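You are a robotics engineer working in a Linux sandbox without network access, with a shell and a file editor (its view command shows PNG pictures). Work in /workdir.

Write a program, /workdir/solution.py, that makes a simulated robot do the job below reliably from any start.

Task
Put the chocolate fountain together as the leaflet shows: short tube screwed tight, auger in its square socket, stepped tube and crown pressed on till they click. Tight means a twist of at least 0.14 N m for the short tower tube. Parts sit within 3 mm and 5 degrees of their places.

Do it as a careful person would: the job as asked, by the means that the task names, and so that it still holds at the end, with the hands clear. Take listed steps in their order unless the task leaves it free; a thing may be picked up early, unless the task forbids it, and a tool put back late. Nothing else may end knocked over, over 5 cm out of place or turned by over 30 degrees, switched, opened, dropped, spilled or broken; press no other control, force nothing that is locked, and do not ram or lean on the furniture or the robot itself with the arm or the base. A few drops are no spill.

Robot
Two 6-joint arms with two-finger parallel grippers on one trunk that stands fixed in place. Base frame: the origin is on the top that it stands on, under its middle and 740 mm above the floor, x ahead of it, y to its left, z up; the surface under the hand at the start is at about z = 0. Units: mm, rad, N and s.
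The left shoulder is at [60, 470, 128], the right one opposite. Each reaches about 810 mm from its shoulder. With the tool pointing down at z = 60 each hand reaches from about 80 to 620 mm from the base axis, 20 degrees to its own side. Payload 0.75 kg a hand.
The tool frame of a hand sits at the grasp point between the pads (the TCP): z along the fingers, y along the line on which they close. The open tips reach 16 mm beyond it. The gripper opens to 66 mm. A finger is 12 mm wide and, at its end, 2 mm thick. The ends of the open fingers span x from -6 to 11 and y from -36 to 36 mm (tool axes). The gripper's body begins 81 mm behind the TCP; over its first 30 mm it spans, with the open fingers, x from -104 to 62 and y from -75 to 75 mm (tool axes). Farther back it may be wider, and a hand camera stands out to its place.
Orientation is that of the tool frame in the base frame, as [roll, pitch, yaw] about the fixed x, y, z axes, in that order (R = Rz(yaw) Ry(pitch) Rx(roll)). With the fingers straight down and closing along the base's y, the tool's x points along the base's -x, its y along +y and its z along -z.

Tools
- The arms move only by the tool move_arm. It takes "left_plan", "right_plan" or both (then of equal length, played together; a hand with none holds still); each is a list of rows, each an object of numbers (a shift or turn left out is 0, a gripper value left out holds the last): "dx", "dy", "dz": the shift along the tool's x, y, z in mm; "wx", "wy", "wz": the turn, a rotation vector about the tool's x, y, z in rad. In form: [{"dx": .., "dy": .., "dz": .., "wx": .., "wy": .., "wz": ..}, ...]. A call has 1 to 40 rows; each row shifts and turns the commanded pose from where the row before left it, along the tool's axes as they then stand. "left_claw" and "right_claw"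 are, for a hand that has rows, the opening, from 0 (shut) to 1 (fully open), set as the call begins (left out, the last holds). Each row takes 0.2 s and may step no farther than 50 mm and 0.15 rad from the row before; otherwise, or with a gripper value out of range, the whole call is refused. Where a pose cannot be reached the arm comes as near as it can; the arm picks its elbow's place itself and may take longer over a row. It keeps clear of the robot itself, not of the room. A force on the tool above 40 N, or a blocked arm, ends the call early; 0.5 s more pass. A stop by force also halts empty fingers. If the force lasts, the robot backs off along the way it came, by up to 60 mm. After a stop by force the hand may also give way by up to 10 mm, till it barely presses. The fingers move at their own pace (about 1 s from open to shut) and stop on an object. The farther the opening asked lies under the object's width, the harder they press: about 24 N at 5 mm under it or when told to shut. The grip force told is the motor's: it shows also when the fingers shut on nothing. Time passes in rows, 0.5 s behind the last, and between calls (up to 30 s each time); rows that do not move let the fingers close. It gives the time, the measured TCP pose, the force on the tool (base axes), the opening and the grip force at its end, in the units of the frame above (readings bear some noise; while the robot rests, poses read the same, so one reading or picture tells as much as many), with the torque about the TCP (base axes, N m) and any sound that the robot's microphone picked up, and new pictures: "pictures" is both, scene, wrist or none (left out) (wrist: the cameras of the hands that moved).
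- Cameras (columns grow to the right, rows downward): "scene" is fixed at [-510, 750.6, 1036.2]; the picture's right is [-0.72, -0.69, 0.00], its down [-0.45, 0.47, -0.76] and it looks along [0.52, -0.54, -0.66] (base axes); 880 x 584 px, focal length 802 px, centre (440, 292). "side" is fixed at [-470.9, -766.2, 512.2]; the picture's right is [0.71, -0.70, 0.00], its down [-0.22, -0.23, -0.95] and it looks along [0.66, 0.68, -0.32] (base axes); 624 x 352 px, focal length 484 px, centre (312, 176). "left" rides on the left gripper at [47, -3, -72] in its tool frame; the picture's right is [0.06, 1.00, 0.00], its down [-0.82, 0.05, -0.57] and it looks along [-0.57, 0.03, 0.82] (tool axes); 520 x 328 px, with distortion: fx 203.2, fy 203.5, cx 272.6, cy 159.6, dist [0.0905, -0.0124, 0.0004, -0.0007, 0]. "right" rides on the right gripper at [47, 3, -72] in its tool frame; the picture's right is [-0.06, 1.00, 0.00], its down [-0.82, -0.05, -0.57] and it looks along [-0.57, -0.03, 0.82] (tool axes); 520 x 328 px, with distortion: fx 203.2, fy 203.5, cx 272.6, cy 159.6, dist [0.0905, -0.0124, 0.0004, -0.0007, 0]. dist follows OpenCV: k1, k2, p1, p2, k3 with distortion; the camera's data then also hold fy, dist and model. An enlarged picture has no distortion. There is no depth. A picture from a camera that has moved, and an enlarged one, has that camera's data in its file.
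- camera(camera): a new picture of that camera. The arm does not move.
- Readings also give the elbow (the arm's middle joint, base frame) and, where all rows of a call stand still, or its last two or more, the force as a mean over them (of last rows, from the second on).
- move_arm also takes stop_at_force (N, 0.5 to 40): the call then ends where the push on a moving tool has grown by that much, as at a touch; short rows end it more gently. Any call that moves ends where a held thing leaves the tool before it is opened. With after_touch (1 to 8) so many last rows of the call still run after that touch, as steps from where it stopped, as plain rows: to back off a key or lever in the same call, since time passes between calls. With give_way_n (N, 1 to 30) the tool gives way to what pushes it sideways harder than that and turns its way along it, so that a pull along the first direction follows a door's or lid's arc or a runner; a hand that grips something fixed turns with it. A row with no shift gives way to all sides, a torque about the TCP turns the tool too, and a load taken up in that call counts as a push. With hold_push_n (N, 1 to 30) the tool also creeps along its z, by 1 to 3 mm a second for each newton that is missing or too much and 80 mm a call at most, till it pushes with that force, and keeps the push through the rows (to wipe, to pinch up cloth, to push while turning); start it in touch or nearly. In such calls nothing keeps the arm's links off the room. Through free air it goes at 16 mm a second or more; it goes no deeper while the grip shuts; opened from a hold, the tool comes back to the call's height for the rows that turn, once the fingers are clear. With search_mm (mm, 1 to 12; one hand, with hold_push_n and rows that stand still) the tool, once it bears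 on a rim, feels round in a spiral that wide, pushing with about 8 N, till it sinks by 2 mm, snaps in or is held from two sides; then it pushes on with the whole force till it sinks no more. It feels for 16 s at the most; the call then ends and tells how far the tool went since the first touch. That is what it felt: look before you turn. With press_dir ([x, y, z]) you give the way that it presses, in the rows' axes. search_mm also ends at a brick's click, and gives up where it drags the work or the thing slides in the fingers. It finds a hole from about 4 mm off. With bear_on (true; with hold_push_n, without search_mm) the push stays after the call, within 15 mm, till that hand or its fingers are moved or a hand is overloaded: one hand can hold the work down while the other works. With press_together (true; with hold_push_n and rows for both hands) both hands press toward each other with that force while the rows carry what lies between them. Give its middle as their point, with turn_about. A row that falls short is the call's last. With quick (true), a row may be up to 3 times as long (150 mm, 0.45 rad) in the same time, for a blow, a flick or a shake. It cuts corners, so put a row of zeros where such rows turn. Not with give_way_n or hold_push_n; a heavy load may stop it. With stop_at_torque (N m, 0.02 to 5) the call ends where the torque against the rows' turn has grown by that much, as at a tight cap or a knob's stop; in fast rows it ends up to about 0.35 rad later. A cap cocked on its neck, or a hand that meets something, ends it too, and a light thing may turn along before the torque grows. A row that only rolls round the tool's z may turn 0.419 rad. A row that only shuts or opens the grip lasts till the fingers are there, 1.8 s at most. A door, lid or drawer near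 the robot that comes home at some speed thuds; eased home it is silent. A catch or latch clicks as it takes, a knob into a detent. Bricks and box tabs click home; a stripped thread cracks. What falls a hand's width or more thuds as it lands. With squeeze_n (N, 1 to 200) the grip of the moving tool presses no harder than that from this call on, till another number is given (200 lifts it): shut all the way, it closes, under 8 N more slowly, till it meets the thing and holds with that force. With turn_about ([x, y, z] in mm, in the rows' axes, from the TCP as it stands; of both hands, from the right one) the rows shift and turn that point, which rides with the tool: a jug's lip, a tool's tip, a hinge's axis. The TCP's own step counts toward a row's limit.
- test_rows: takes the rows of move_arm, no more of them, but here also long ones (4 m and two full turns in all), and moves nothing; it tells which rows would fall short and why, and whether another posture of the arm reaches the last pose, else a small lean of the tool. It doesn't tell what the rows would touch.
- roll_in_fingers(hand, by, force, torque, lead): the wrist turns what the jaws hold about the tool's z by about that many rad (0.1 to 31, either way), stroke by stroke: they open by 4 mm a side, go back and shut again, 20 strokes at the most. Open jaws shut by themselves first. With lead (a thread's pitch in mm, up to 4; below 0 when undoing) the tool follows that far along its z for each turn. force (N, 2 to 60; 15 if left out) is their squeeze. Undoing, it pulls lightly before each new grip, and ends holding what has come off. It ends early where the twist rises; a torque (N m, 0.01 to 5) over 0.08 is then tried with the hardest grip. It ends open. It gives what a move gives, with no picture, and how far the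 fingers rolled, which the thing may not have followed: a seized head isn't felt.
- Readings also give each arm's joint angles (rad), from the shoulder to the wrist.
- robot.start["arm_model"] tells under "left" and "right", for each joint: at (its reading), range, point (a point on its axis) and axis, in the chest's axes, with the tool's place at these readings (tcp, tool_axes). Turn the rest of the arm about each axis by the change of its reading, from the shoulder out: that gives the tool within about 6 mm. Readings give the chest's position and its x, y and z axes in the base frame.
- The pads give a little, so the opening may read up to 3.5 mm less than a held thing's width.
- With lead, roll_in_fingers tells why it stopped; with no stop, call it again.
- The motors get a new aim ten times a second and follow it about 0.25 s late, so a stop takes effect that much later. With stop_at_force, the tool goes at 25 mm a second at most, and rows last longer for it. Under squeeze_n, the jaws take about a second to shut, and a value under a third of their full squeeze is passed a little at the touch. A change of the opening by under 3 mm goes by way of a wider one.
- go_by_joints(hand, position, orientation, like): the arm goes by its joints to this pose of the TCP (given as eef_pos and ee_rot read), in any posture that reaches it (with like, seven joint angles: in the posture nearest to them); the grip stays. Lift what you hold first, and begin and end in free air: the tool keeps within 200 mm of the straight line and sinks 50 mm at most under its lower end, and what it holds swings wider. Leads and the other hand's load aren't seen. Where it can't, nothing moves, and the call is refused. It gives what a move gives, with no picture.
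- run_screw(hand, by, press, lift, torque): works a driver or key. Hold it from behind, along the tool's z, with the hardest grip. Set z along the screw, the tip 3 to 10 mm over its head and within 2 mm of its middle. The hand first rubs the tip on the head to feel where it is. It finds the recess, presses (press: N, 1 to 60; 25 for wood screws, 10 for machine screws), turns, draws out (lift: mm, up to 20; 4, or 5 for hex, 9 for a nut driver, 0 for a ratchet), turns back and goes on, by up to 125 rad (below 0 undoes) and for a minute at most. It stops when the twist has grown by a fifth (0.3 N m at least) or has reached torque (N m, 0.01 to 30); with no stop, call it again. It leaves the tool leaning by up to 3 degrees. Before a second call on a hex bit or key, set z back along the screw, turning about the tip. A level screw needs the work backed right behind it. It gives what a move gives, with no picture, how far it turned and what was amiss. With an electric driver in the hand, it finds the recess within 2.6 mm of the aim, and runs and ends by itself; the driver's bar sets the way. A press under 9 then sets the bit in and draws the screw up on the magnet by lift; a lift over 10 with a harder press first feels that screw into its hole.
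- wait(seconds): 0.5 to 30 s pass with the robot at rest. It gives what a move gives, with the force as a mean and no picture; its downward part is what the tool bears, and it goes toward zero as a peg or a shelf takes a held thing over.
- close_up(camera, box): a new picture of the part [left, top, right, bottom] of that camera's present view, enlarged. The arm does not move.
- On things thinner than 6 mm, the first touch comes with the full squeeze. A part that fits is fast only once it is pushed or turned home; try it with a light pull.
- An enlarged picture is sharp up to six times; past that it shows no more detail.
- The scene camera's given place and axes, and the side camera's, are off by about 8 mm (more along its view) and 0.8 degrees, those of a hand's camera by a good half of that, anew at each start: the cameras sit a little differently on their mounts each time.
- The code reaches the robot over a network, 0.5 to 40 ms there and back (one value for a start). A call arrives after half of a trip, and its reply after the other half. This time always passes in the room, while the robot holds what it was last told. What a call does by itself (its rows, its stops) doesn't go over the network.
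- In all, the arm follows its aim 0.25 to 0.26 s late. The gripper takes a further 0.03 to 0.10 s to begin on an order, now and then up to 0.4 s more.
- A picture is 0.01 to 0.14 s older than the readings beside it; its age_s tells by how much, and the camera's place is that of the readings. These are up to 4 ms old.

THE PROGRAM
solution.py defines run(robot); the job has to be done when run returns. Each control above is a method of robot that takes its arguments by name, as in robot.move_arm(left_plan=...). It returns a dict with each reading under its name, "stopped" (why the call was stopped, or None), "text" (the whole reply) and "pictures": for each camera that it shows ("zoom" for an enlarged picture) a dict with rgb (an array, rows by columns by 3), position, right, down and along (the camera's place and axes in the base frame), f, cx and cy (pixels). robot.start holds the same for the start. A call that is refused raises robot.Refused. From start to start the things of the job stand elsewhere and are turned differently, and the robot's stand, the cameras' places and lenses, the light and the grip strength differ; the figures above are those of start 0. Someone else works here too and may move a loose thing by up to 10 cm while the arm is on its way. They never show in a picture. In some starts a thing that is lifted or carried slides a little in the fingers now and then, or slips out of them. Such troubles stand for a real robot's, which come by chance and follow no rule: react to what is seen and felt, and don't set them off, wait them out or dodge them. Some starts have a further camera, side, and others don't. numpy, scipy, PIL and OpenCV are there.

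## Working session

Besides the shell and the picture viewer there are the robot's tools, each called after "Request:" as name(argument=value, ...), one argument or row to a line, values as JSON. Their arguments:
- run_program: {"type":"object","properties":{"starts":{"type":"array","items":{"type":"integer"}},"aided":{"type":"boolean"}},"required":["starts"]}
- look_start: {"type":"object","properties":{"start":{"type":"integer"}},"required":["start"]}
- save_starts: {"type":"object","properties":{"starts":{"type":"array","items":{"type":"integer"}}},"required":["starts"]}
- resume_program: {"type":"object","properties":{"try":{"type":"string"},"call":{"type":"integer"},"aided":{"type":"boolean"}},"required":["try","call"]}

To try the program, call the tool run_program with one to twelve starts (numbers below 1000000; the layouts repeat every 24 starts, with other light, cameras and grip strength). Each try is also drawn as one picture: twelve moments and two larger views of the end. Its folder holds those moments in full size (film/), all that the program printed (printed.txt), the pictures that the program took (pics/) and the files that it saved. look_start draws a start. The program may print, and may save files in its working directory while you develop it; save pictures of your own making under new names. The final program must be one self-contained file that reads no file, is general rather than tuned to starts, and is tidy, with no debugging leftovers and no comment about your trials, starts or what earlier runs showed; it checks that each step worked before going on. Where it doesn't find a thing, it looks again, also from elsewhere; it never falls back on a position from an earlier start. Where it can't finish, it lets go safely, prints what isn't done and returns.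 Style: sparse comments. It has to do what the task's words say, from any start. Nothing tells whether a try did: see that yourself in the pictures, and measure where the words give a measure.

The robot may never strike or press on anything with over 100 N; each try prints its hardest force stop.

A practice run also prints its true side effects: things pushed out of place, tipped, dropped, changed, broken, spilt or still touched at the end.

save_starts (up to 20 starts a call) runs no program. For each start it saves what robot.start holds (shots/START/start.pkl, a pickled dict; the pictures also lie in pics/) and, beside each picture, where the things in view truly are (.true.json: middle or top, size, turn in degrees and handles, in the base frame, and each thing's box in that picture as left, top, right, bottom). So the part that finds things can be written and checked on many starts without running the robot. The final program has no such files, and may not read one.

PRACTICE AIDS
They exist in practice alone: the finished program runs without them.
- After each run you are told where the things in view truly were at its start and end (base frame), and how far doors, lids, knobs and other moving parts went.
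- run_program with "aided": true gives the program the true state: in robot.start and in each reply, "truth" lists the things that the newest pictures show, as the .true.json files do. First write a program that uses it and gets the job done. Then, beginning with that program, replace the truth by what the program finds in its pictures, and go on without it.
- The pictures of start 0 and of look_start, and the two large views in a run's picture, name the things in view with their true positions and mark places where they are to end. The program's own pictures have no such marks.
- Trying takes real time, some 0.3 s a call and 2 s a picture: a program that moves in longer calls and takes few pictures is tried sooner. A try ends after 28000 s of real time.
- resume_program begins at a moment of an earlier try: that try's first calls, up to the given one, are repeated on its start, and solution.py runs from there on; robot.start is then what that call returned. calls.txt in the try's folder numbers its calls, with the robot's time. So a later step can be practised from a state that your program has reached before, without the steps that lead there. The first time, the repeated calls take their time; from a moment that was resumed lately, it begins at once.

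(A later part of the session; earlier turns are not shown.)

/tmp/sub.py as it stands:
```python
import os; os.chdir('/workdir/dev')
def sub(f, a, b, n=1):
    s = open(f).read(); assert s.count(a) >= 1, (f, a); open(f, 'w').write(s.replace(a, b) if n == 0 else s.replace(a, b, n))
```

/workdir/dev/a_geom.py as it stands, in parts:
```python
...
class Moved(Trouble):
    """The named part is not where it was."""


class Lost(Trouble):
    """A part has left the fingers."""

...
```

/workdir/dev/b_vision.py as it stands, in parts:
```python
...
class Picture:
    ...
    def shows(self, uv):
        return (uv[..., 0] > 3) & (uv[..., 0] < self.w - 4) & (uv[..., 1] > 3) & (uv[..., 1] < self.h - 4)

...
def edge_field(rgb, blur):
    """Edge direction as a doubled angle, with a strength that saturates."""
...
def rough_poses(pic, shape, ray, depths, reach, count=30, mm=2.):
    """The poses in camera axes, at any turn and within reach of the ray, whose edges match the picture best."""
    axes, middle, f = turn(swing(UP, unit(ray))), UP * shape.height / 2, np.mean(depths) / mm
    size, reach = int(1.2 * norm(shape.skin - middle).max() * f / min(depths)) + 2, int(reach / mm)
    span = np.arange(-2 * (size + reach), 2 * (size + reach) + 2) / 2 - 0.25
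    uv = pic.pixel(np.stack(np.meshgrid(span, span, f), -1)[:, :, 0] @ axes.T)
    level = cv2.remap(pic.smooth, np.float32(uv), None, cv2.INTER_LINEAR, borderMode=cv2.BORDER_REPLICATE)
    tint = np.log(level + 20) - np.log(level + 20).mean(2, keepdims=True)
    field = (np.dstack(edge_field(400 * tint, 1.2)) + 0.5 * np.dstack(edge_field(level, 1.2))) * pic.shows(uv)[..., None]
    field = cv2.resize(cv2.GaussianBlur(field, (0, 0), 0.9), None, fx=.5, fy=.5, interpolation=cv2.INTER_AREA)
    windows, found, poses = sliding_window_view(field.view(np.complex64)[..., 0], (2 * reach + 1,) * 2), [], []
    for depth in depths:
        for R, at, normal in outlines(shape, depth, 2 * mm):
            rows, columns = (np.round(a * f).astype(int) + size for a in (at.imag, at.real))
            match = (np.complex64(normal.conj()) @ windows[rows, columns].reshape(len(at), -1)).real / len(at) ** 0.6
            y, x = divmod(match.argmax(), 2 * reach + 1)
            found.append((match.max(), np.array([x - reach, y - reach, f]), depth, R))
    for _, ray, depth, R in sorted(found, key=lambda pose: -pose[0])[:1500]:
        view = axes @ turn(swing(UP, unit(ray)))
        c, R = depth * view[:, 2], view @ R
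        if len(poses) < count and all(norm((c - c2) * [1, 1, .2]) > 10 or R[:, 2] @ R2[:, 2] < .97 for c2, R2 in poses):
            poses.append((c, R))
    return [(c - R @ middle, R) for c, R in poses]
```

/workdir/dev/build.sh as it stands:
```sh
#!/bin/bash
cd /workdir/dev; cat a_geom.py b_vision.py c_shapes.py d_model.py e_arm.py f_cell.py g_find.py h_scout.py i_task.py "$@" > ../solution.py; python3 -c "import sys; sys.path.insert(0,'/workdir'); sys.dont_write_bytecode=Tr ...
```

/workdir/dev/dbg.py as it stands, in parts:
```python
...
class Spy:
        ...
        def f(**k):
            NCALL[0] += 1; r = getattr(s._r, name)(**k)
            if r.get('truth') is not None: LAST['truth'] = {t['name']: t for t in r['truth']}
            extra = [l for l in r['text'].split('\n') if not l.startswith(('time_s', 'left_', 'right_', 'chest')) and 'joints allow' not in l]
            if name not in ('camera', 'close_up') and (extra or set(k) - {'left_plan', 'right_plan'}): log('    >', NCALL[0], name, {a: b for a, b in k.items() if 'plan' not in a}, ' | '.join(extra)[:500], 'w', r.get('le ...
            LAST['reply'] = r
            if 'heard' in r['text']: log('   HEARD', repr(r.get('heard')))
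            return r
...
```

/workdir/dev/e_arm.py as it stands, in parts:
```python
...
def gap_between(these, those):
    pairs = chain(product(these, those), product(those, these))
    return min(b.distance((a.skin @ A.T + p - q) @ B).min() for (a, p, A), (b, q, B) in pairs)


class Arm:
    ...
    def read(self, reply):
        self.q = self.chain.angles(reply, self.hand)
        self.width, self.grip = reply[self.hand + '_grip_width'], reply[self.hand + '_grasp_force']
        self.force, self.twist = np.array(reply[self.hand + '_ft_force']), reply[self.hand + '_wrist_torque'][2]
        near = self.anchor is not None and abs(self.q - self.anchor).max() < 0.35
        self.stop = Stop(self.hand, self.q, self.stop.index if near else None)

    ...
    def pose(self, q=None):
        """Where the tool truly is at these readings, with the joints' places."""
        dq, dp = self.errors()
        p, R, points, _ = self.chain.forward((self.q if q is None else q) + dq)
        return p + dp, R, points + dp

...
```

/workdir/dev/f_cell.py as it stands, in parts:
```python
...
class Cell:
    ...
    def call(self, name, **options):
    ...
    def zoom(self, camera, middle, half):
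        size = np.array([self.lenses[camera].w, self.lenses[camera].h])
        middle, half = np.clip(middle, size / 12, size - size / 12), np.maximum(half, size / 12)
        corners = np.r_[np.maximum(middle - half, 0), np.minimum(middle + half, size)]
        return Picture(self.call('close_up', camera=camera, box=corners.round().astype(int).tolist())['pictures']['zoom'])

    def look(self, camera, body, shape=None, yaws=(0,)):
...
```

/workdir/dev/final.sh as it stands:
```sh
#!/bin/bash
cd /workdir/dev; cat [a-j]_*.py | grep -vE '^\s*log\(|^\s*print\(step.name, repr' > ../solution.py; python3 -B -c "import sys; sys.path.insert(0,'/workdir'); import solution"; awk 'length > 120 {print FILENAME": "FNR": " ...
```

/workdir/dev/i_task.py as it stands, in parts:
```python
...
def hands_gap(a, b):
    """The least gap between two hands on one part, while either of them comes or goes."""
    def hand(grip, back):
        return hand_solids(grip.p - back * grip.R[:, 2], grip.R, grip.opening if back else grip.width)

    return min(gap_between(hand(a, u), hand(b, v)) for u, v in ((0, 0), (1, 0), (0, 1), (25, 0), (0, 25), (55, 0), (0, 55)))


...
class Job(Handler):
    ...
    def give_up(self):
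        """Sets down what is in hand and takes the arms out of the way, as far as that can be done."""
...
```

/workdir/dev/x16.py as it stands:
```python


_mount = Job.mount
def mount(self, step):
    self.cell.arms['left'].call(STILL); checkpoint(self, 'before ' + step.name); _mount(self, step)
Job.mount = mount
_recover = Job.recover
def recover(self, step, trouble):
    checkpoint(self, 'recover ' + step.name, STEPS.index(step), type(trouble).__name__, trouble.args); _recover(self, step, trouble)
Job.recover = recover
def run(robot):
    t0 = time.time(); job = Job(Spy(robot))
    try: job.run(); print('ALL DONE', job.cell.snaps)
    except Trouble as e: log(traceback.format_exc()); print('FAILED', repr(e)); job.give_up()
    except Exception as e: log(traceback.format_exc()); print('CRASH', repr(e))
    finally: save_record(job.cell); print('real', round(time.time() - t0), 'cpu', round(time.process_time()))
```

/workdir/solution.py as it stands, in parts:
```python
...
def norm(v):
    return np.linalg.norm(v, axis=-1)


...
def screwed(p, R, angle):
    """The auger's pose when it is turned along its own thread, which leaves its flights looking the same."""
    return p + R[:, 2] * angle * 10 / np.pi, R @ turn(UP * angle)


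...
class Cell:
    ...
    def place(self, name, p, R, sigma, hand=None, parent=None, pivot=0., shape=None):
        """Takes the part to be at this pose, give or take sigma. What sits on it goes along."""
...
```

```bash
cd /workdir/dev; mkdir -p old/c8; cp [a-j]_*.py old/c8/; grep -n "self.force\|\.grip\b" dbg.py | head; grep -n "arm.grip\|self.grip\|\.force" [a-j]_*.py | head -20
cat > /tmp/t1.py <<'EOF'
exec(open('/tmp/sub.py').read())
sub('b_vision.py', """    field = (np.dstack(edge_field(400 * tint, 1.2)) + 0.5 * np.dstack(edge_field(level, 1.2))) * pic.shows(uv)[..., None]
""", """    field = np.dstack(edge_field(400 * tint, 1.2)) + 0.5 * np.dstack(edge_field(level, 1.2))
    field *= pic.shows(uv)[..., None]
""")
sub('f_cell.py', """        corners = np.r_[np.maximum(middle - half, 0), np.minimum(middle + half, size)]
        return Picture(self.call('close_up', camera=camera, box=corners.round().astype(int).tolist())['pictures']['zoom'])
""", """        corners = np.r_[np.maximum(middle - half, 0), np.minimum(middle + half, size)].round().astype(int)
        return Picture(self.call('close_up', camera=camera, box=corners.tolist())['pictures']['zoom'])
""")
sub('i_task.py', """    return min(gap_between(hand(a, u), hand(b, v)) for u, v in ((0, 0), (1, 0), (0, 1), (25, 0), (0, 25), (55, 0), (0, 55)))
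""", """    backs = (0, 0), (1, 0), (0, 1), (25, 0), (0, 25), (55, 0), (0, 55)
    return min(gap_between(hand(a, u), hand(b, v)) for u, v in backs)
""")
EOF
python3 /tmp/t1.py; grep -n "screwed(f.p, f.R, angle)\|arm = min(cell.arms.values(), key\|Presses till the part" [a-j]_*.py; grep -n "spins, weight" d_model.py; cat j_run.py | tail -40
```

```text
66:    log(f'  m{NCALL[0]} t={r["time_s"]:.0f} {self.hand} {len(path)} -> {p.round(1)} err {(p - p1).round(1)} rot {np.degrees(norm(rotvec(R @ R1.T))):.1f} F {self.force} w {self.width} {r["stopped"] or ""}')
e_arm.py:32:        self.width, self.grip = reply[self.hand + '_grip_width'], reply[self.hand + '_grasp_force']
e_arm.py:33:        self.force, self.twist = np.array(reply[self.hand + '_ft_force']), reply[self.hand + '_wrist_torque'][2]
i_task.py:11:Plan = namedtuple('Plan', 'arm grip put')
i_task.py:408:                self.cell.place('auger', *screwed(f.p, f.R, angle), [1, 1, 1, .01, .01, .01], arm.hand, pivot=step.height)
i_task.py:489:        arm = min(cell.arms.values(), key=lambda arm: norm(foot - arm.chain.shoulder) + 0.1 * norm(foot - arm.pose()[0]))
i_task.py:542:        """Presses till the part's joint and all below it have clicked. The small tier passes a push to the lower one."""
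154:        camera, body, stops, t, R, spins, weight = sighting


def run(robot):
    job = Job(robot)
    try:
        job.run()
    except Trouble as error:
        job.give_up()
        print(f'Stopped, as {error}. Not done:', ', '.join(step.name for step in STEPS if step.name not in job.done))
```

```bash
cd /workdir/dev; cat > /tmp/t2.py <<'EOF'
exec(open('/tmp/sub.py').read())
sub('e_arm.py', """        self.width, self.grip = reply[self.hand + '_grip_width'], reply[self.hand + '_grasp_force']
        self.force, self.twist = np.array(reply[self.hand + '_ft_force']), reply[self.hand + '_wrist_torque'][2]
""", """        self.width, self.twist = reply[self.hand + '_grip_width'], reply[self.hand + '_wrist_torque'][2]
""")
sub('dbg.py', "F {self.force} w", "F {r.get(self.hand + \"_ft_force\")} w")
sub('d_model.py', "camera, body, stops, t, R, spins, weight = sighting", "camera, body, stops, t, R, spins, _ = sighting")
sub('i_task.py', """                self.cell.place('auger', *screwed(f.p, f.R, angle), [1, 1, 1, .01, .01, .01], arm.hand, pivot=step.height)
""", """                self.cell.place('auger', *screwed(f.p, f.R, angle), [1] * 3 + [.01] * 3, arm.hand, pivot=step.height)
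""")
sub('i_task.py', """arm = min(cell.arms.values(), key=lambda arm: norm(foot - arm.chain.shoulder) + 0.1 * norm(foot - arm.pose()[0]))""",
"""arm = min(cell.arms.values(), key=lambda a: norm(foot - a.chain.shoulder) + 0.1 * norm(foot - a.pose()[0]))""")
sub('i_task.py', """Presses till the part's joint and all below it have clicked. The small tier passes a push to the lower one.""",
"""Presses till the part's joint and all below it have clicked. The small tier passes a push to the lowest.""")
sub('j_run.py', """    except Trouble as error:
        job.give_up()
""", """    except Exception as error:
        job.give_up()
""")
EOF
python3 /tmp/t2.py; grep -n "\.force\|\.grip\b" dbg.py x16.py x15.py| head; ./final.sh; python3 -m pyflakes ../solution.py 2>&1 | head; grep -n "^# ---" -B2 ../solution.py | head -40
```

```text
2038 ../solution.py
python3.13: No module named pyflakes
92-
93-
94:# ---------------------------------------------------------------- pictures and edge fitting
--
285-    return [(c - R @ middle, R) for c, R in poses]
286-
287:# ---------------------------------------------------------------- shapes
--
506-
507-
508:# ---------------------------------------------------------------- the arms' geometry and the model of the scene
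--
684-
685-
686:# ---------------------------------------------------------------- moving an arm
--
826-
827-
828:# ---------------------------------------------------------------- the work cell: seeing, and moving clear of things
--
1014-
1015-
1016:# ---------------------------------------------------------------- searching the table
--
1381-
1382-
1383:# ---------------------------------------------------------------- the steps, and ways to hold their parts
--
1543-
1544-
1545:# ---------------------------------------------------------------- picking up, handing over and setting down
--
1752-
1753-
1754:# ---------------------------------------------------------------- the assembly
```

```bash
cd /workdir/dev; head -3 c_shapes.py | cat -A | head -3; sed -i '1s/^/\n/' c_shapes.py; head -4 c_shapes.py; ./final.sh; sed -n 283,291p ../solution.py
```

```text
$
# ---------------------------------------------------------------- shapes$
$


# ---------------------------------------------------------------- shapes

2039 ../solution.py
        if len(poses) < count and all(norm((c - c2) * [1, 1, .2]) > 10 or R[:, 2] @ R2[:, 2] < .97 for c2, R2 in poses):
            poses.append((c, R))
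    return [(c - R @ middle, R) for c, R in poses]


# ---------------------------------------------------------------- shapes

def ring(r, z, gap, phase=0.):
    n = int(np.clip(2 * np.pi * r / gap, 16, 200))
```

Request:
run_program(
  starts=[48,49,50,51,52,53,54,55,56,57,58,59],
)

```text
start 48: the program ran to its end; ended at 773 s after 515 calls; force stops 0; side effects: none; picture: runs/028_start48/film.png
truly, at the start (base frame, mm): fountain auger middle [132.0, -268.0, 101.0], turned -108.0 degrees; large fountain tier middle [355.0, 213.0, 21.0], turned 3.0 degrees; middle fountain tier middle [275.0, -200.0, 19.0], turned -163.0 degrees; small fountain tier middle [431.0, -436.0, 17.0], turned 7.0 degrees; short tower tube middle [445.0, -221.0, 38.0], turned 94.0 degrees; stepped tower tube middle [112.0, -58.0, 56.0], turned -27.0 degrees; fountain crown middle [95.0, 254.0, 16.0], turned 42.0 degrees; fountain base middle [300.0, 0.0, 52.0], turned -90.0 degrees; auger stand middle [132.0, -268.0, 11.0], turned -108.0 degrees; fountain leaflet middle [562.0, 207.0, 133.0], turned -92.0 degrees
truly, at the end (base frame, mm): fountain auger middle [300.0, 1.0, 174.0], turned -91.0 degrees; large fountain tier middle [300.0, 0.0, 128.0], turned 22.0 degrees; middle fountain tier middle [300.0, 0.0, 174.0], turned -104.0 degrees; small fountain tier middle [300.0, 0.0, 214.0], turned 157.0 degrees; short tower tube middle [300.0, 0.0, 116.0], turned -55.0 degrees; stepped tower tube middle [300.0, 0.0, 197.0], turned -70.0 degrees; fountain crown middle [300.0, 0.0, 257.0], turned 161.0 degrees; auger stand middle [132.0, -268.0, 11.0], turned -108.0 degrees

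start 49: the program ran to its end; ended at 749 s after 490 calls; force stops 0; side effects: none; picture: runs/028_start49/film.png
truly, at the start (base frame, mm): fountain auger middle [159.0, -334.0, 101.0], turned -114.0 degrees; large fountain tier middle [347.0, 222.0, 21.0], turned -44.0 degrees; middle fountain tier middle [519.0, -161.0, 19.0], turned 16.0 degrees; small fountain tier middle [303.0, -304.0, 17.0], turned 10.0 degrees; short tower tube middle [90.0, -203.0, 38.0], turned -126.0 degrees; stepped tower tube middle [147.0, 256.0, 56.0], turned 92.0 degrees; fountain crown middle [294.0, 397.0, 16.0], turned 128.0 degrees; fountain base middle [300.0, 0.0, 52.0], turned -90.0 degrees; auger stand middle [159.0, -334.0, 11.0], turned -114.0 degrees; fountain leaflet middle [585.0, 316.0, 133.0], turned -91.0 degrees
truly, at the end (base frame, mm): fountain auger middle [300.0, 0.0, 174.0], turned -90.0 degrees; large fountain tier middle [300.0, -1.0, 128.0], turned -11.0 degrees; middle fountain tier middle [300.0, 0.0, 174.0], turned 62.0 degrees; small fountain tier middle [300.0, 0.0, 214.0], turned 137.0 degrees; short tower tube middle [300.0, 0.0, 116.0], turned 24.0 degrees; stepped tower tube middle [300.0, 0.0, 197.0], turned 23.0 degrees; fountain crown middle [300.0, 0.0, 257.0], turned -18.0 degrees; auger stand middle [158.0, -335.0, 11.0], turned -115.0 degrees; fountain leaflet middle [585.0, 316.0, 133.0], turned -91.0 degrees

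start 50: the program ran to its end; ended at 700 s after 440 calls; force stops 0; side effects: none; picture: runs/028_start50/film.png
truly, at the start (base frame, mm): fountain auger middle [159.0, -254.0, 101.0], turned -76.0 degrees; large fountain tier middle [294.0, 195.0, 21.0], turned 56.0 degrees; middle fountain tier middle [500.0, -280.0, 19.0], turned 178.0 degrees; small fountain tier middle [334.0, -500.0, 17.0], turned 163.0 degrees; short tower tube middle [143.0, -31.0, 38.0], turned -34.0 degrees; stepped tower tube middle [118.0, 111.0, 56.0], turned 144.0 degrees; fountain crown middle [328.0, 345.0, 16.0], turned 83.0 degrees; fountain base middle [300.0, -50.0, 52.0], turned -90.0 degrees; auger stand middle [159.0, -254.0, 11.0], turned -76.0 degrees; fountain leaflet middle [596.0, 291.0, 133.0], turned -92.0 degrees
truly, at the end (base frame, mm): fountain auger middle [300.0, -50.0, 174.0], turned -90.0 degrees; large fountain tier middle [299.0, -49.0, 128.0], turned 86.0 degrees; middle fountain tier middle [300.0, -50.0, 174.0], turned -121.0 degrees; small fountain tier middle [300.0, -50.0, 214.0], turned -62.0 degrees; short tower tube middle [300.0, -50.0, 116.0], turned 145.0 degrees; stepped tower tube middle [300.0, -50.0, 197.0], turned 100.0 degrees; fountain crown middle [300.0, -50.0, 257.0], turned -37.0 degrees; auger stand middle [159.0, -254.0, 11.0], turned -76.0 degrees

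start 51: the program ran to its end; ended at 708 s after 457 calls; force stops 0; side effects: none; picture: runs/028_start51/film.png
truly, at the start (base frame, mm): fountain auger middle [87.0, -116.0, 101.0], turned -75.0 degrees; large fountain tier middle [287.0, 288.0, 21.0], turned -105.0 degrees; middle fountain tier middle [478.0, -182.0, 19.0], turned 80.0 degrees; small fountain tier middle [207.0, -153.0, 17.0], turned 7.0 degrees; short tower tube middle [157.0, -295.0, 38.0], turned -137.0 degrees; stepped tower tube middle [100.0, 47.0, 56.0], turned -96.0 degrees; fountain crown middle [107.0, 172.0, 16.0], turned 89.0 degrees; fountain leaflet middle [573.0, 246.0, 133.0], turned -88.0 degrees; auger stand middle [87.0, -116.0, 11.0], turned -75.0 degrees; fountain base middle [300.0, 50.0, 52.0], turned -90.0 degrees
truly, at the end (base frame, mm): fountain auger middle [300.0, 50.0, 174.0], turned -87.0 degrees; large fountain tier middle [300.0, 50.0, 128.0], turned -151.0 degrees; middle fountain tier middle [300.0, 50.0, 174.0], turned 65.0 degrees; small fountain tier middle [300.0, 50.0, 214.0], turned 21.0 degrees; short tower tube middle [300.0, 50.0, 116.0], turned -51.0 degrees; stepped tower tube middle [300.0, 50.0, 197.0], turned -50.0 degrees; fountain crown middle [300.0, 50.0, 257.0], turned -179.0 degrees

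start 52: the program ran to its end; ended at 760 s after 491 calls; force stops 0; side effects: none; picture: runs/028_start52/film.png
truly, at the start (base frame, mm): fountain auger middle [137.0, -176.0, 101.0], turned -114.0 degrees; large fountain tier middle [296.0, 230.0, 21.0], turned 172.0 degrees; middle fountain tier middle [368.0, -227.0, 19.0], turned 132.0 degrees; small fountain tier middle [388.0, -400.0, 17.0], turned -139.0 degrees; short tower tube middle [502.0, -297.0, 38.0], turned 82.0 degrees; stepped tower tube middle [253.0, 365.0, 56.0], turned 28.0 degrees; fountain crown middle [114.0, 284.0, 16.0], turned 106.0 degrees; fountain base middle [300.0, 0.0, 52.0], turned -90.0 degrees; auger stand middle [137.0, -176.0, 11.0], turned -114.0 degrees; fountain leaflet middle [545.0, 314.0, 133.0], turned -92.0 degrees
truly, at the end (base frame, mm): fountain auger middle [300.0, 0.0, 174.0], turned -89.0 degrees; large fountain tier middle [301.0, 0.0, 128.0], turned 124.0 degrees; middle fountain tier middle [300.0, 0.0, 174.0], turned -164.0 degrees; small fountain tier middle [300.0, 0.0, 214.0], turned -5.0 degrees; short tower tube middle [300.0, 0.0, 116.0], turned -64.0 degrees; stepped tower tube middle [300.0, 0.0, 197.0], turned -92.0 degrees; fountain crown middle [300.0, 0.0, 257.0], turned -148.0 degrees; fountain leaflet middle [545.0, 314.0, 133.0], turned -92.0 degrees

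start 53: the program ran to its end; ended at 696 s after 451 calls; force stops 0; side effects: none; picture: runs/028_start53/film.png
truly, at the start (base frame, mm): fountain auger middle [98.0, -260.0, 101.0], turned -99.0 degrees; large fountain tier middle [310.0, 267.0, 21.0], turned -84.0 degrees; middle fountain tier middle [453.0, -196.0, 19.0], turned 83.0 degrees; small fountain tier middle [243.0, -438.0, 17.0], turned -90.0 degrees; short tower tube middle [213.0, -167.0, 38.0], turned -87.0 degrees; stepped tower tube middle [171.0, 156.0, 56.0], turned 53.0 degrees; fountain crown middle [133.0, 288.0, 16.0], turned 94.0 degrees; fountain base middle [300.0, 0.0, 52.0], turned -90.0 degrees; auger stand middle [98.0, -260.0, 11.0], turned -99.0 degrees; fountain leaflet middle [580.0, 295.0, 133.0], turned -92.0 degrees
truly, at the end (base frame, mm): fountain auger middle [300.0, 0.0, 174.0], turned -90.0 degrees; large fountain tier middle [301.0, 0.0, 128.0], turned -55.0 degrees; middle fountain tier middle [301.0, 0.0, 174.0], turned 141.0 degrees; small fountain tier middle [300.0, 0.0, 214.0], turned 60.0 degrees; short tower tube middle [300.0, 0.0, 116.0], turned 41.0 degrees; stepped tower tube middle [300.0, 0.0, 197.0], turned 52.0 degrees; fountain crown middle [300.0, 0.0, 257.0], turned -161.0 degrees

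start 54: the program ran to its end; ended at 736 s after 479 calls; force stops 0; side effects: none; picture: runs/028_start54/film.png
truly, at the start (base frame, mm): fountain auger middle [284.0, -207.0, 101.0], turned -60.0 degrees; large fountain tier middle [335.0, 292.0, 21.0], turned -41.0 degrees; middle fountain tier middle [525.0, -141.0, 19.0], turned 4.0 degrees; small fountain tier middle [306.0, -420.0, 17.0], turned -34.0 degrees; short tower tube middle [130.0, 104.0, 38.0], turned 157.0 degrees; stepped tower tube middle [119.0, 19.0, 56.0], turned -153.0 degrees; fountain crown middle [40.0, 295.0, 16.0], turned -167.0 degrees; fountain base middle [300.0, 0.0, 52.0], turned -90.0 degrees; auger stand middle [284.0, -207.0, 11.0], turned -60.0 degrees; fountain leaflet middle [581.0, 286.0, 133.0], turned -90.0 degrees
truly, at the end (base frame, mm): fountain auger middle [300.0, 0.0, 174.0], turned 0.0 degrees; large fountain tier middle [300.0, 0.0, 128.0], turned -119.0 degrees; middle fountain tier middle [300.0, 0.0, 174.0], turned 48.0 degrees; small fountain tier middle [300.0, 1.0, 214.0], turned 101.0 degrees; short tower tube middle [300.0, 0.0, 116.0], turned -16.0 degrees; stepped tower tube middle [300.0, 0.0, 197.0], turned -110.0 degrees; fountain crown middle [300.0, 0.0, 257.0], turned 134.0 degrees

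start 55: the program ran to its end; ended at 719 s after 476 calls; force stops 0; side effects: none; picture: runs/028_start55/film.png
truly, at the start (base frame, mm): fountain auger middle [224.0, -252.0, 101.0], turned -123.0 degrees; large fountain tier middle [341.0, 395.0, 21.0], turned -105.0 degrees; middle fountain tier middle [453.0, -205.0, 19.0], turned 79.0 degrees; small fountain tier middle [421.0, -431.0, 17.0], turned 130.0 degrees; short tower tube middle [10.0, -113.0, 38.0], turned -60.0 degrees; stepped tower tube middle [483.0, -8.0, 56.0], turned -132.0 degrees; fountain crown middle [263.0, 246.0, 16.0], turned -91.0 degrees; fountain base middle [300.0, 0.0, 52.0], turned -90.0 degrees; auger stand middle [224.0, -252.0, 11.0], turned -123.0 degrees; fountain leaflet middle [595.0, 298.0, 133.0], turned -93.0 degrees
truly, at the end (base frame, mm): fountain auger middle [300.0, 1.0, 174.0], turned -90.0 degrees; large fountain tier middle [300.0, 0.0, 128.0], turned 147.0 degrees; middle fountain tier middle [300.0, 0.0, 174.0], turned 138.0 degrees; small fountain tier middle [300.0, 1.0, 214.0], turned -83.0 degrees; short tower tube middle [300.0, 0.0, 116.0], turned 107.0 degrees; stepped tower tube middle [300.0, 0.0, 197.0], turned -148.0 degrees; fountain crown middle [300.0, 0.0, 257.0], turned 162.0 degrees; auger stand middle [222.0, -254.0, 11.0], turned -123.0 degrees

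start 56: the program ran to its end; ended at 729 s after 475 calls; force stops 0; side effects: none; picture: runs/028_start56/film.png
truly, at the start (base frame, mm): fountain auger middle [197.0, -263.0, 101.0], turned -86.0 degrees; large fountain tier middle [348.0, 347.0, 21.0], turned -153.0 degrees; middle fountain tier middle [390.0, -210.0, 19.0], turned 36.0 degrees; small fountain tier middle [259.0, -435.0, 17.0], turned -57.0 degrees; short tower tube middle [167.0, -152.0, 38.0], turned -178.0 degrees; stepped tower tube middle [210.0, 529.0, 56.0], turned -34.0 degrees; fountain crown middle [178.0, 305.0, 16.0], turned -30.0 degrees; fountain base middle [300.0, 50.0, 52.0], turned -90.0 degrees; auger stand middle [197.0, -263.0, 11.0], turned -86.0 degrees; fountain leaflet middle [596.0, 303.0, 133.0], turned -89.0 degrees
truly, at the end (base frame, mm): fountain auger middle [300.0, 50.0, 174.0], turned -89.0 degrees; large fountain tier middle [300.0, 50.0, 128.0], turned 126.0 degrees; middle fountain tier middle [300.0, 49.0, 174.0], turned 125.0 degrees; small fountain tier middle [300.0, 50.0, 214.0], turned 90.0 degrees; stepped tower tube middle [300.0, 50.0, 197.0], turned 157.0 degrees; fountain crown middle [300.0, 50.0, 257.0], turned -151.0 degrees; auger stand middle [196.0, -263.0, 11.0], turned -86.0 degrees

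start 57: the program ran to its end; ended at 805 s after 505 calls; force stops 0; side effects: none; picture: runs/028_start57/film.png
truly, at the start (base frame, mm): fountain auger middle [135.0, -332.0, 101.0], turned -111.0 degrees; large fountain tier middle [315.0, 212.0, 21.0], turned 80.0 degrees; middle fountain tier middle [458.0, -283.0, 19.0], turned -86.0 degrees; small fountain tier middle [297.0, -368.0, 17.0], turned 71.0 degrees; short tower tube middle [272.0, -257.0, 38.0], turned 174.0 degrees; stepped tower tube middle [159.0, 159.0, 56.0], turned -27.0 degrees; fountain crown middle [197.0, 358.0, 16.0], turned -79.0 degrees; auger stand middle [135.0, -332.0, 11.0], turned -111.0 degrees; fountain leaflet middle [557.0, 174.0, 133.0], turned -102.0 degrees; fountain base middle [300.0, -50.0, 52.0], turned -90.0 degrees
truly, at the end (base frame, mm): fountain auger middle [300.0, -50.0, 174.0], turned -92.0 degrees; large fountain tier middle [300.0, -50.0, 128.0], turned 109.0 degrees; middle fountain tier middle [301.0, -50.0, 174.0], turned -28.0 degrees; small fountain tier middle [300.0, -49.0, 214.0], turned -172.0 degrees; short tower tube middle [300.0, -50.0, 116.0], turned 16.0 degrees; stepped tower tube middle [300.0, -50.0, 197.0], turned -56.0 degrees; fountain crown middle [300.0, -50.0, 257.0], turned 128.0 degrees; auger stand middle [134.0, -334.0, 11.0], turned -111.0 degrees

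start 58: the program ran to its end; ended at 706 s after 459 calls; force stops 0; side effects: none; picture: runs/028_start58/film.png
truly, at the start (base frame, mm): fountain auger middle [213.0, -309.0, 101.0], turned -97.0 degrees; large fountain tier middle [296.0, 342.0, 21.0], turned -76.0 degrees; middle fountain tier middle [486.0, -153.0, 19.0], turned 7.0 degrees; small fountain tier middle [443.0, -392.0, 17.0], turned -43.0 degrees; short tower tube middle [146.0, -151.0, 38.0], turned 157.0 degrees; stepped tower tube middle [112.0, 162.0, 56.0], turned -128.0 degrees; fountain crown middle [114.0, 341.0, 16.0], turned 97.0 degrees; fountain base middle [300.0, 0.0, 52.0], turned -90.0 degrees; auger stand middle [213.0, -309.0, 11.0], turned -97.0 degrees; fountain leaflet middle [579.0, 185.0, 133.0], turned -88.0 degrees
truly, at the end (base frame, mm): fountain auger middle [299.0, 0.0, 174.0], turned -90.0 degrees; large fountain tier middle [300.0, 0.0, 128.0], turned -153.0 degrees; middle fountain tier middle [300.0, 0.0, 174.0], turned 8.0 degrees; small fountain tier middle [300.0, 0.0, 214.0], turned 91.0 degrees; short tower tube middle [300.0, 0.0, 116.0], turned -39.0 degrees; stepped tower tube middle [300.0, 0.0, 197.0], turned -158.0 degrees; fountain crown middle [300.0, 0.0, 257.0], turned -51.0 degrees; auger stand middle [213.0, -310.0, 11.0], turned -98.0 degrees

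start 59: the program ran to its end; ended at 718 s after 476 calls; force stops 0; side effects: none; picture: runs/028_start59/film.png
truly, at the start (base frame, mm): fountain auger middle [230.0, -256.0, 101.0], turned -90.0 degrees; large fountain tier middle [316.0, 206.0, 21.0], turned 167.0 degrees; middle fountain tier middle [472.0, -218.0, 19.0], turned -97.0 degrees; small fountain tier middle [518.0, -398.0, 17.0], turned 89.0 degrees; short tower tube middle [462.0, -14.0, 38.0], turned -144.0 degrees; stepped tower tube middle [248.0, 410.0, 56.0], turned 171.0 degrees; fountain crown middle [139.0, 176.0, 16.0], turned 20.0 degrees; fountain base middle [300.0, 0.0, 52.0], turned -90.0 degrees; auger stand middle [230.0, -256.0, 11.0], turned -90.0 degrees; fountain leaflet middle [585.0, 339.0, 133.0], turned -93.0 degrees
truly, at the end (base frame, mm): fountain auger middle [300.0, 0.0, 174.0], turned -90.0 degrees; large fountain tier middle [300.0, 0.0, 128.0], turned -159.0 degrees; middle fountain tier middle [301.0, 0.0, 174.0], turned -37.0 degrees; small fountain tier middle [300.0, 0.0, 214.0], turned -150.0 degrees; short tower tube middle [300.0, 0.0, 116.0], turned 36.0 degrees; stepped tower tube middle [300.0, 0.0, 197.0], turned 53.0 degrees; fountain crown middle [300.0, 0.0, 257.0], turned -11.0 degrees; auger stand middle [229.0, -256.0, 11.0], turned -90.0 degrees; fountain leaflet middle [585.0, 339.0, 133.0], turned -93.0 degrees
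```

```bash
cd /workdir; for d in runs/028_*; do echo "$d printed: $(wc -c < $d/printed.txt)"; done; ls runs/028_start48; head -c 1500 runs/028_start48/calls.txt; tail -n 5 runs/028_start48/calls.txt | cut -c1-300
```

```text
runs/028_start48 printed: 0
runs/028_start49 printed: 0
runs/028_start50 printed: 0
runs/028_start51 printed: 0
runs/028_start52 printed: 0
runs/028_start53 printed: 0
runs/028_start54 printed: 0
runs/028_start55 printed: 0
runs/028_start56 printed: 0
runs/028_start57 printed: 0
runs/028_start58 printed: 0
runs/028_start59 printed: 0
calls.txt
film
film.png
pics
printed.txt
solution.py
1 1.6 s move_arm
2 3.4 s move_arm
3 4.9 s move_arm
4 8.6 s move_arm
5 8.6 s camera
6 8.9 s close_up
7 9.6 s close_up
8 10.4 s close_up
9 10.8 s camera
10 11.0 s camera
11 14.3 s move_arm
12 14.3 s close_up
13 14.5 s camera
14 18.1 s move_arm
15 18.2 s close_up
16 18.4 s camera
17 21.9 s move_arm
18 21.9 s close_up
19 22.2 s camera
20 28.1 s move_arm
21 28.1 s close_up
22 28.4 s camera
23 32.6 s move_arm
24 32.7 s close_up
25 32.8 s camera
26 36.1 s move_arm
27 36.2 s close_up
28 36.4 s camera
29 42.6 s move_arm
30 42.7 s close_up
31 42.9 s camera
32 42.9 s close_up
33 45.4 s move_arm
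34 45.5 s camera
35 48.3 s move_arm
36 48.3 s camera
37 50.5 s move_arm
38 50.6 s camera
39 52.6 s move_arm
40 52.6 s camera
41 56.3 s move_arm
42 56.3 s camera
43 59.1 s move_arm
44 62.1 s move_arm
45 62.1 s close_up
46 62.4 s camera
47 66.2 s move_arm
48 66.2 s close_up
49 66.5 s camera
50 69.9 s move_arm
51 70.0 s close_up
52 70.2 s camera
53 76.1 s move_arm
54 76.2 s close_up
55 76.5 s camera
56 80.8 s move_arm
57 80.9 s close_up
58 81.2 s camera
59 84.4 s move_arm
60 84.5 s close_up
61 84.7 s camera
62 91.0 s move_arm
63 91.1 s close_up
64 91.3 s camera
65 91.4 s close_up
66 93.8 s move_arm
67 93.8 s camera
68 96.8 s move_arm
69 96.8 s camera
70 99.3 s move_arm
71 99.4 s camera
72 101.3 s move_arm
73 101.4 s camera
74 103.8 s move_arm
75 103.8 s camera
76 106.7 s move_arm
77 126.9 s move_arm
78 127.0 s close_up
79 129.5 s move_arm
80 131.8 s move_arm
81 131.9 s close_up
82 134.4 s move_arm
8511 760.6 s close_up
512 761.8 s close_up
513 762.8 s close_up
514 766.9 s move_arm
515 772.5 s move_arm
```

View /workdir/runs/028_start57/film.png

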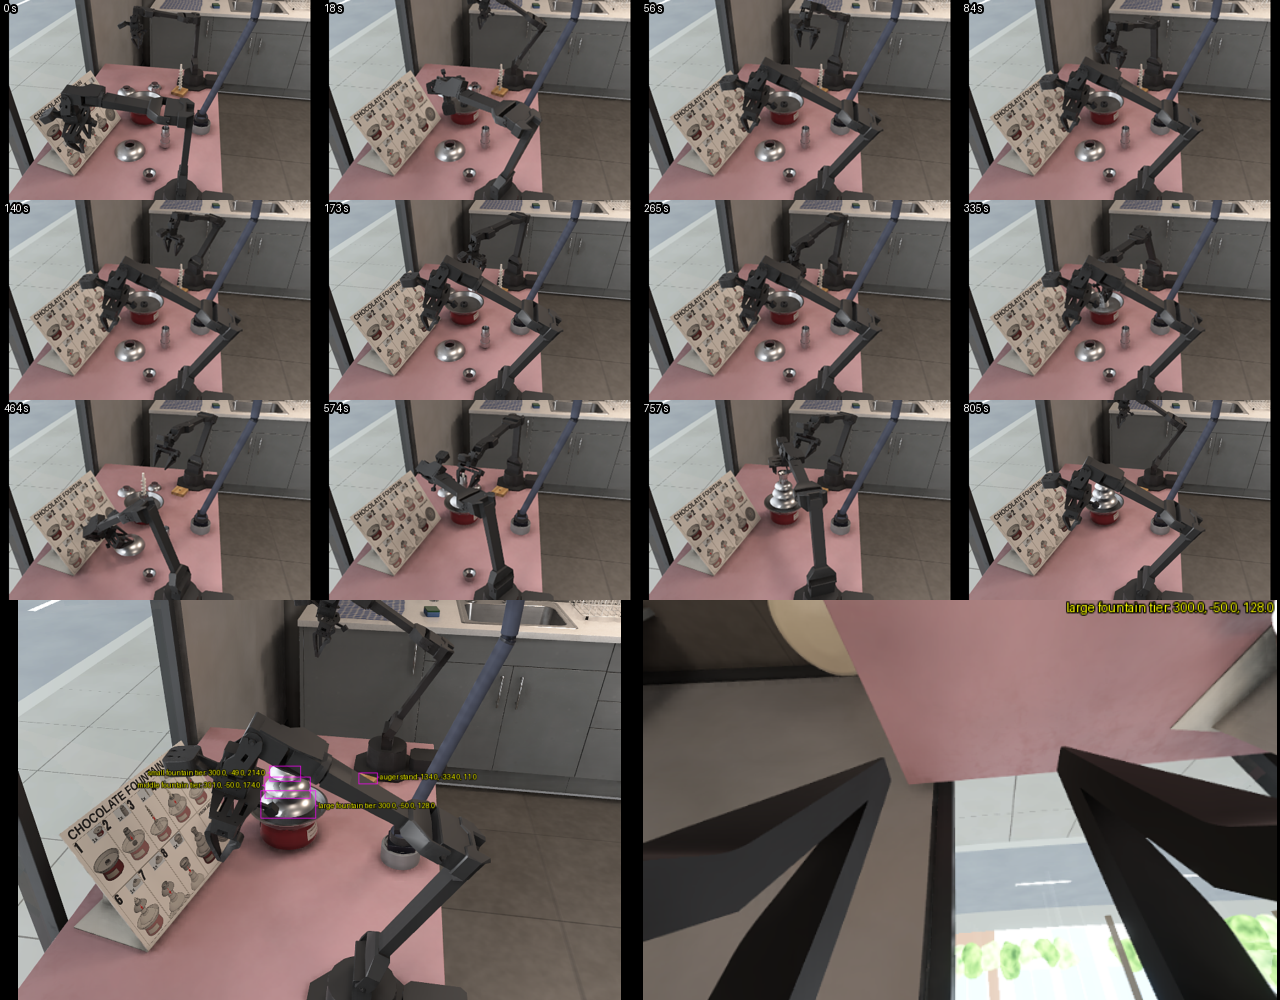

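```bash
cd /workdir/dev; grep -n "print(" [a-j]_*.py; grep -n "if peaks:" -B12 -A6 i_task.py; grep -n "def mount" -A32 i_task.py
```

```text
i_task.py:633:                print(step.name, repr(error))
j_run.py:9:        print(f'Stopped, as {error}. Not done:', ', '.join(step.name for step in STEPS if step.name not in job.done))
499-            for _ in range(9):
500-                idle, left = self.centre(arm, step), (self.frame(step.name).p - self.seat(step))[2]
501-                arm.jaws(0)
502-                if left > 1:
503-                    self.stroke(arm, min((left - 0.6) * 2 * np.pi / LEAD, 5.2), stop_at_torque=0.15)
504-                for _ in range(30 if left <= 1 else 0):
505-                    self.stroke(arm, 0.04 if peaks else 0.08)
506-                    log('   twist', arm.twist, idle)
507-                    peaks += [arm.twist - idle] * (arm.twist - idle > 0.25)
508-                    if len(peaks) > 3 or arm.twist - idle > 0.4:
509-                        break
510-                arm.jaws(66)
511:                if peaks:
512-                    return
513-            raise Trouble('the short tube does not get tight')
514-        finally:
515-            arm.jaws(66)
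516-            arm.drive(arm.sweep(arm.q, np.r_[arm.q[:5], 0]))
517-
615:    def mount(self, step):
616-        troubles = []
617-        while len(troubles) < 12 and all(sum(str(a) == str(b) for b in troubles) < 3 for a in troubles):
618-            try:
619-                if troubles:
620-                    self.recover(step, troubles[-1])
621-                if not self.parts[step.name].parent:
622-                    if not self.parts[step.name].hand:
623-                        self.take(step)
624-                    for _ in range(2):
625-                        if self.plan.put is None:
626-                            self.hand_over(step)
627-                    if self.plan.put is None:
628-                        raise Hidden(f'no hand gets a grip on the {step.name} that serves')
629-                    self.insert(step)
630-                return self.finish(step)
631-            except Trouble as error:
632-                log('TROUBLE', repr(error), truth(step.name, 'base'))
633-                print(step.name, repr(error))
634-                troubles.append(error)
635-        raise troubles[-1]
636-
637-    def run(self):
638-        self.scout.start()
639-        for step in STEPS:
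640-            self.mount(step)
641-            self.done.append(step.name)
642-        self.cell.clear()
643-
644-    def give_up(self):
645-        """Sets down what is in hand and takes the arms out of the way, as far as that can be done."""
646-        for step in STEPS:
647-            body = self.parts.get(step.name)
```

```bash
cd /workdir/dev; cat > /tmp/t3.py <<'EOF'
exec(open('/tmp/sub.py').read())
sub('a_geom.py', '''    """The named part is not where it was."""
''', '''    """The named part is not where it was."""

    def __str__(self):
        return f'the {self.args[0]} is not where it was'
''')
sub('i_task.py', """                if peaks:
                    return
""", """                if peaks:
                    print(f'The short tube is tightened with {max(peaks):.2f} N m.')
                    return
""")
sub('i_task.py', """                print(step.name, repr(error))
""", """                print(f'Setback with the {step.name}: {error}.')
""")
sub('i_task.py', """            self.done.append(step.name)
""", """            self.done.append(step.name)
            print(f'The {step.name} is', 'clicked home.' if step.name in ('stepped tube', 'crown') else 'in place.')
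""")
EOF
python3 /tmp/t3.py; ./final.sh; grep -n "print(" ../solution.py
```

```text
2045 ../solution.py
1890:                    print(f'The short tube is tightened with {max(peaks):.2f} N m.')
2010:                print(f'Setback with the {step.name}: {error}.')
2019:            print(f'The {step.name} is', 'clicked home.' if step.name in ('stepped tube', 'crown') else 'in place.')
2045:        print(f'Stopped, as {error}. Not done:', ', '.join(step.name for step in STEPS if step.name not in job.done))
```

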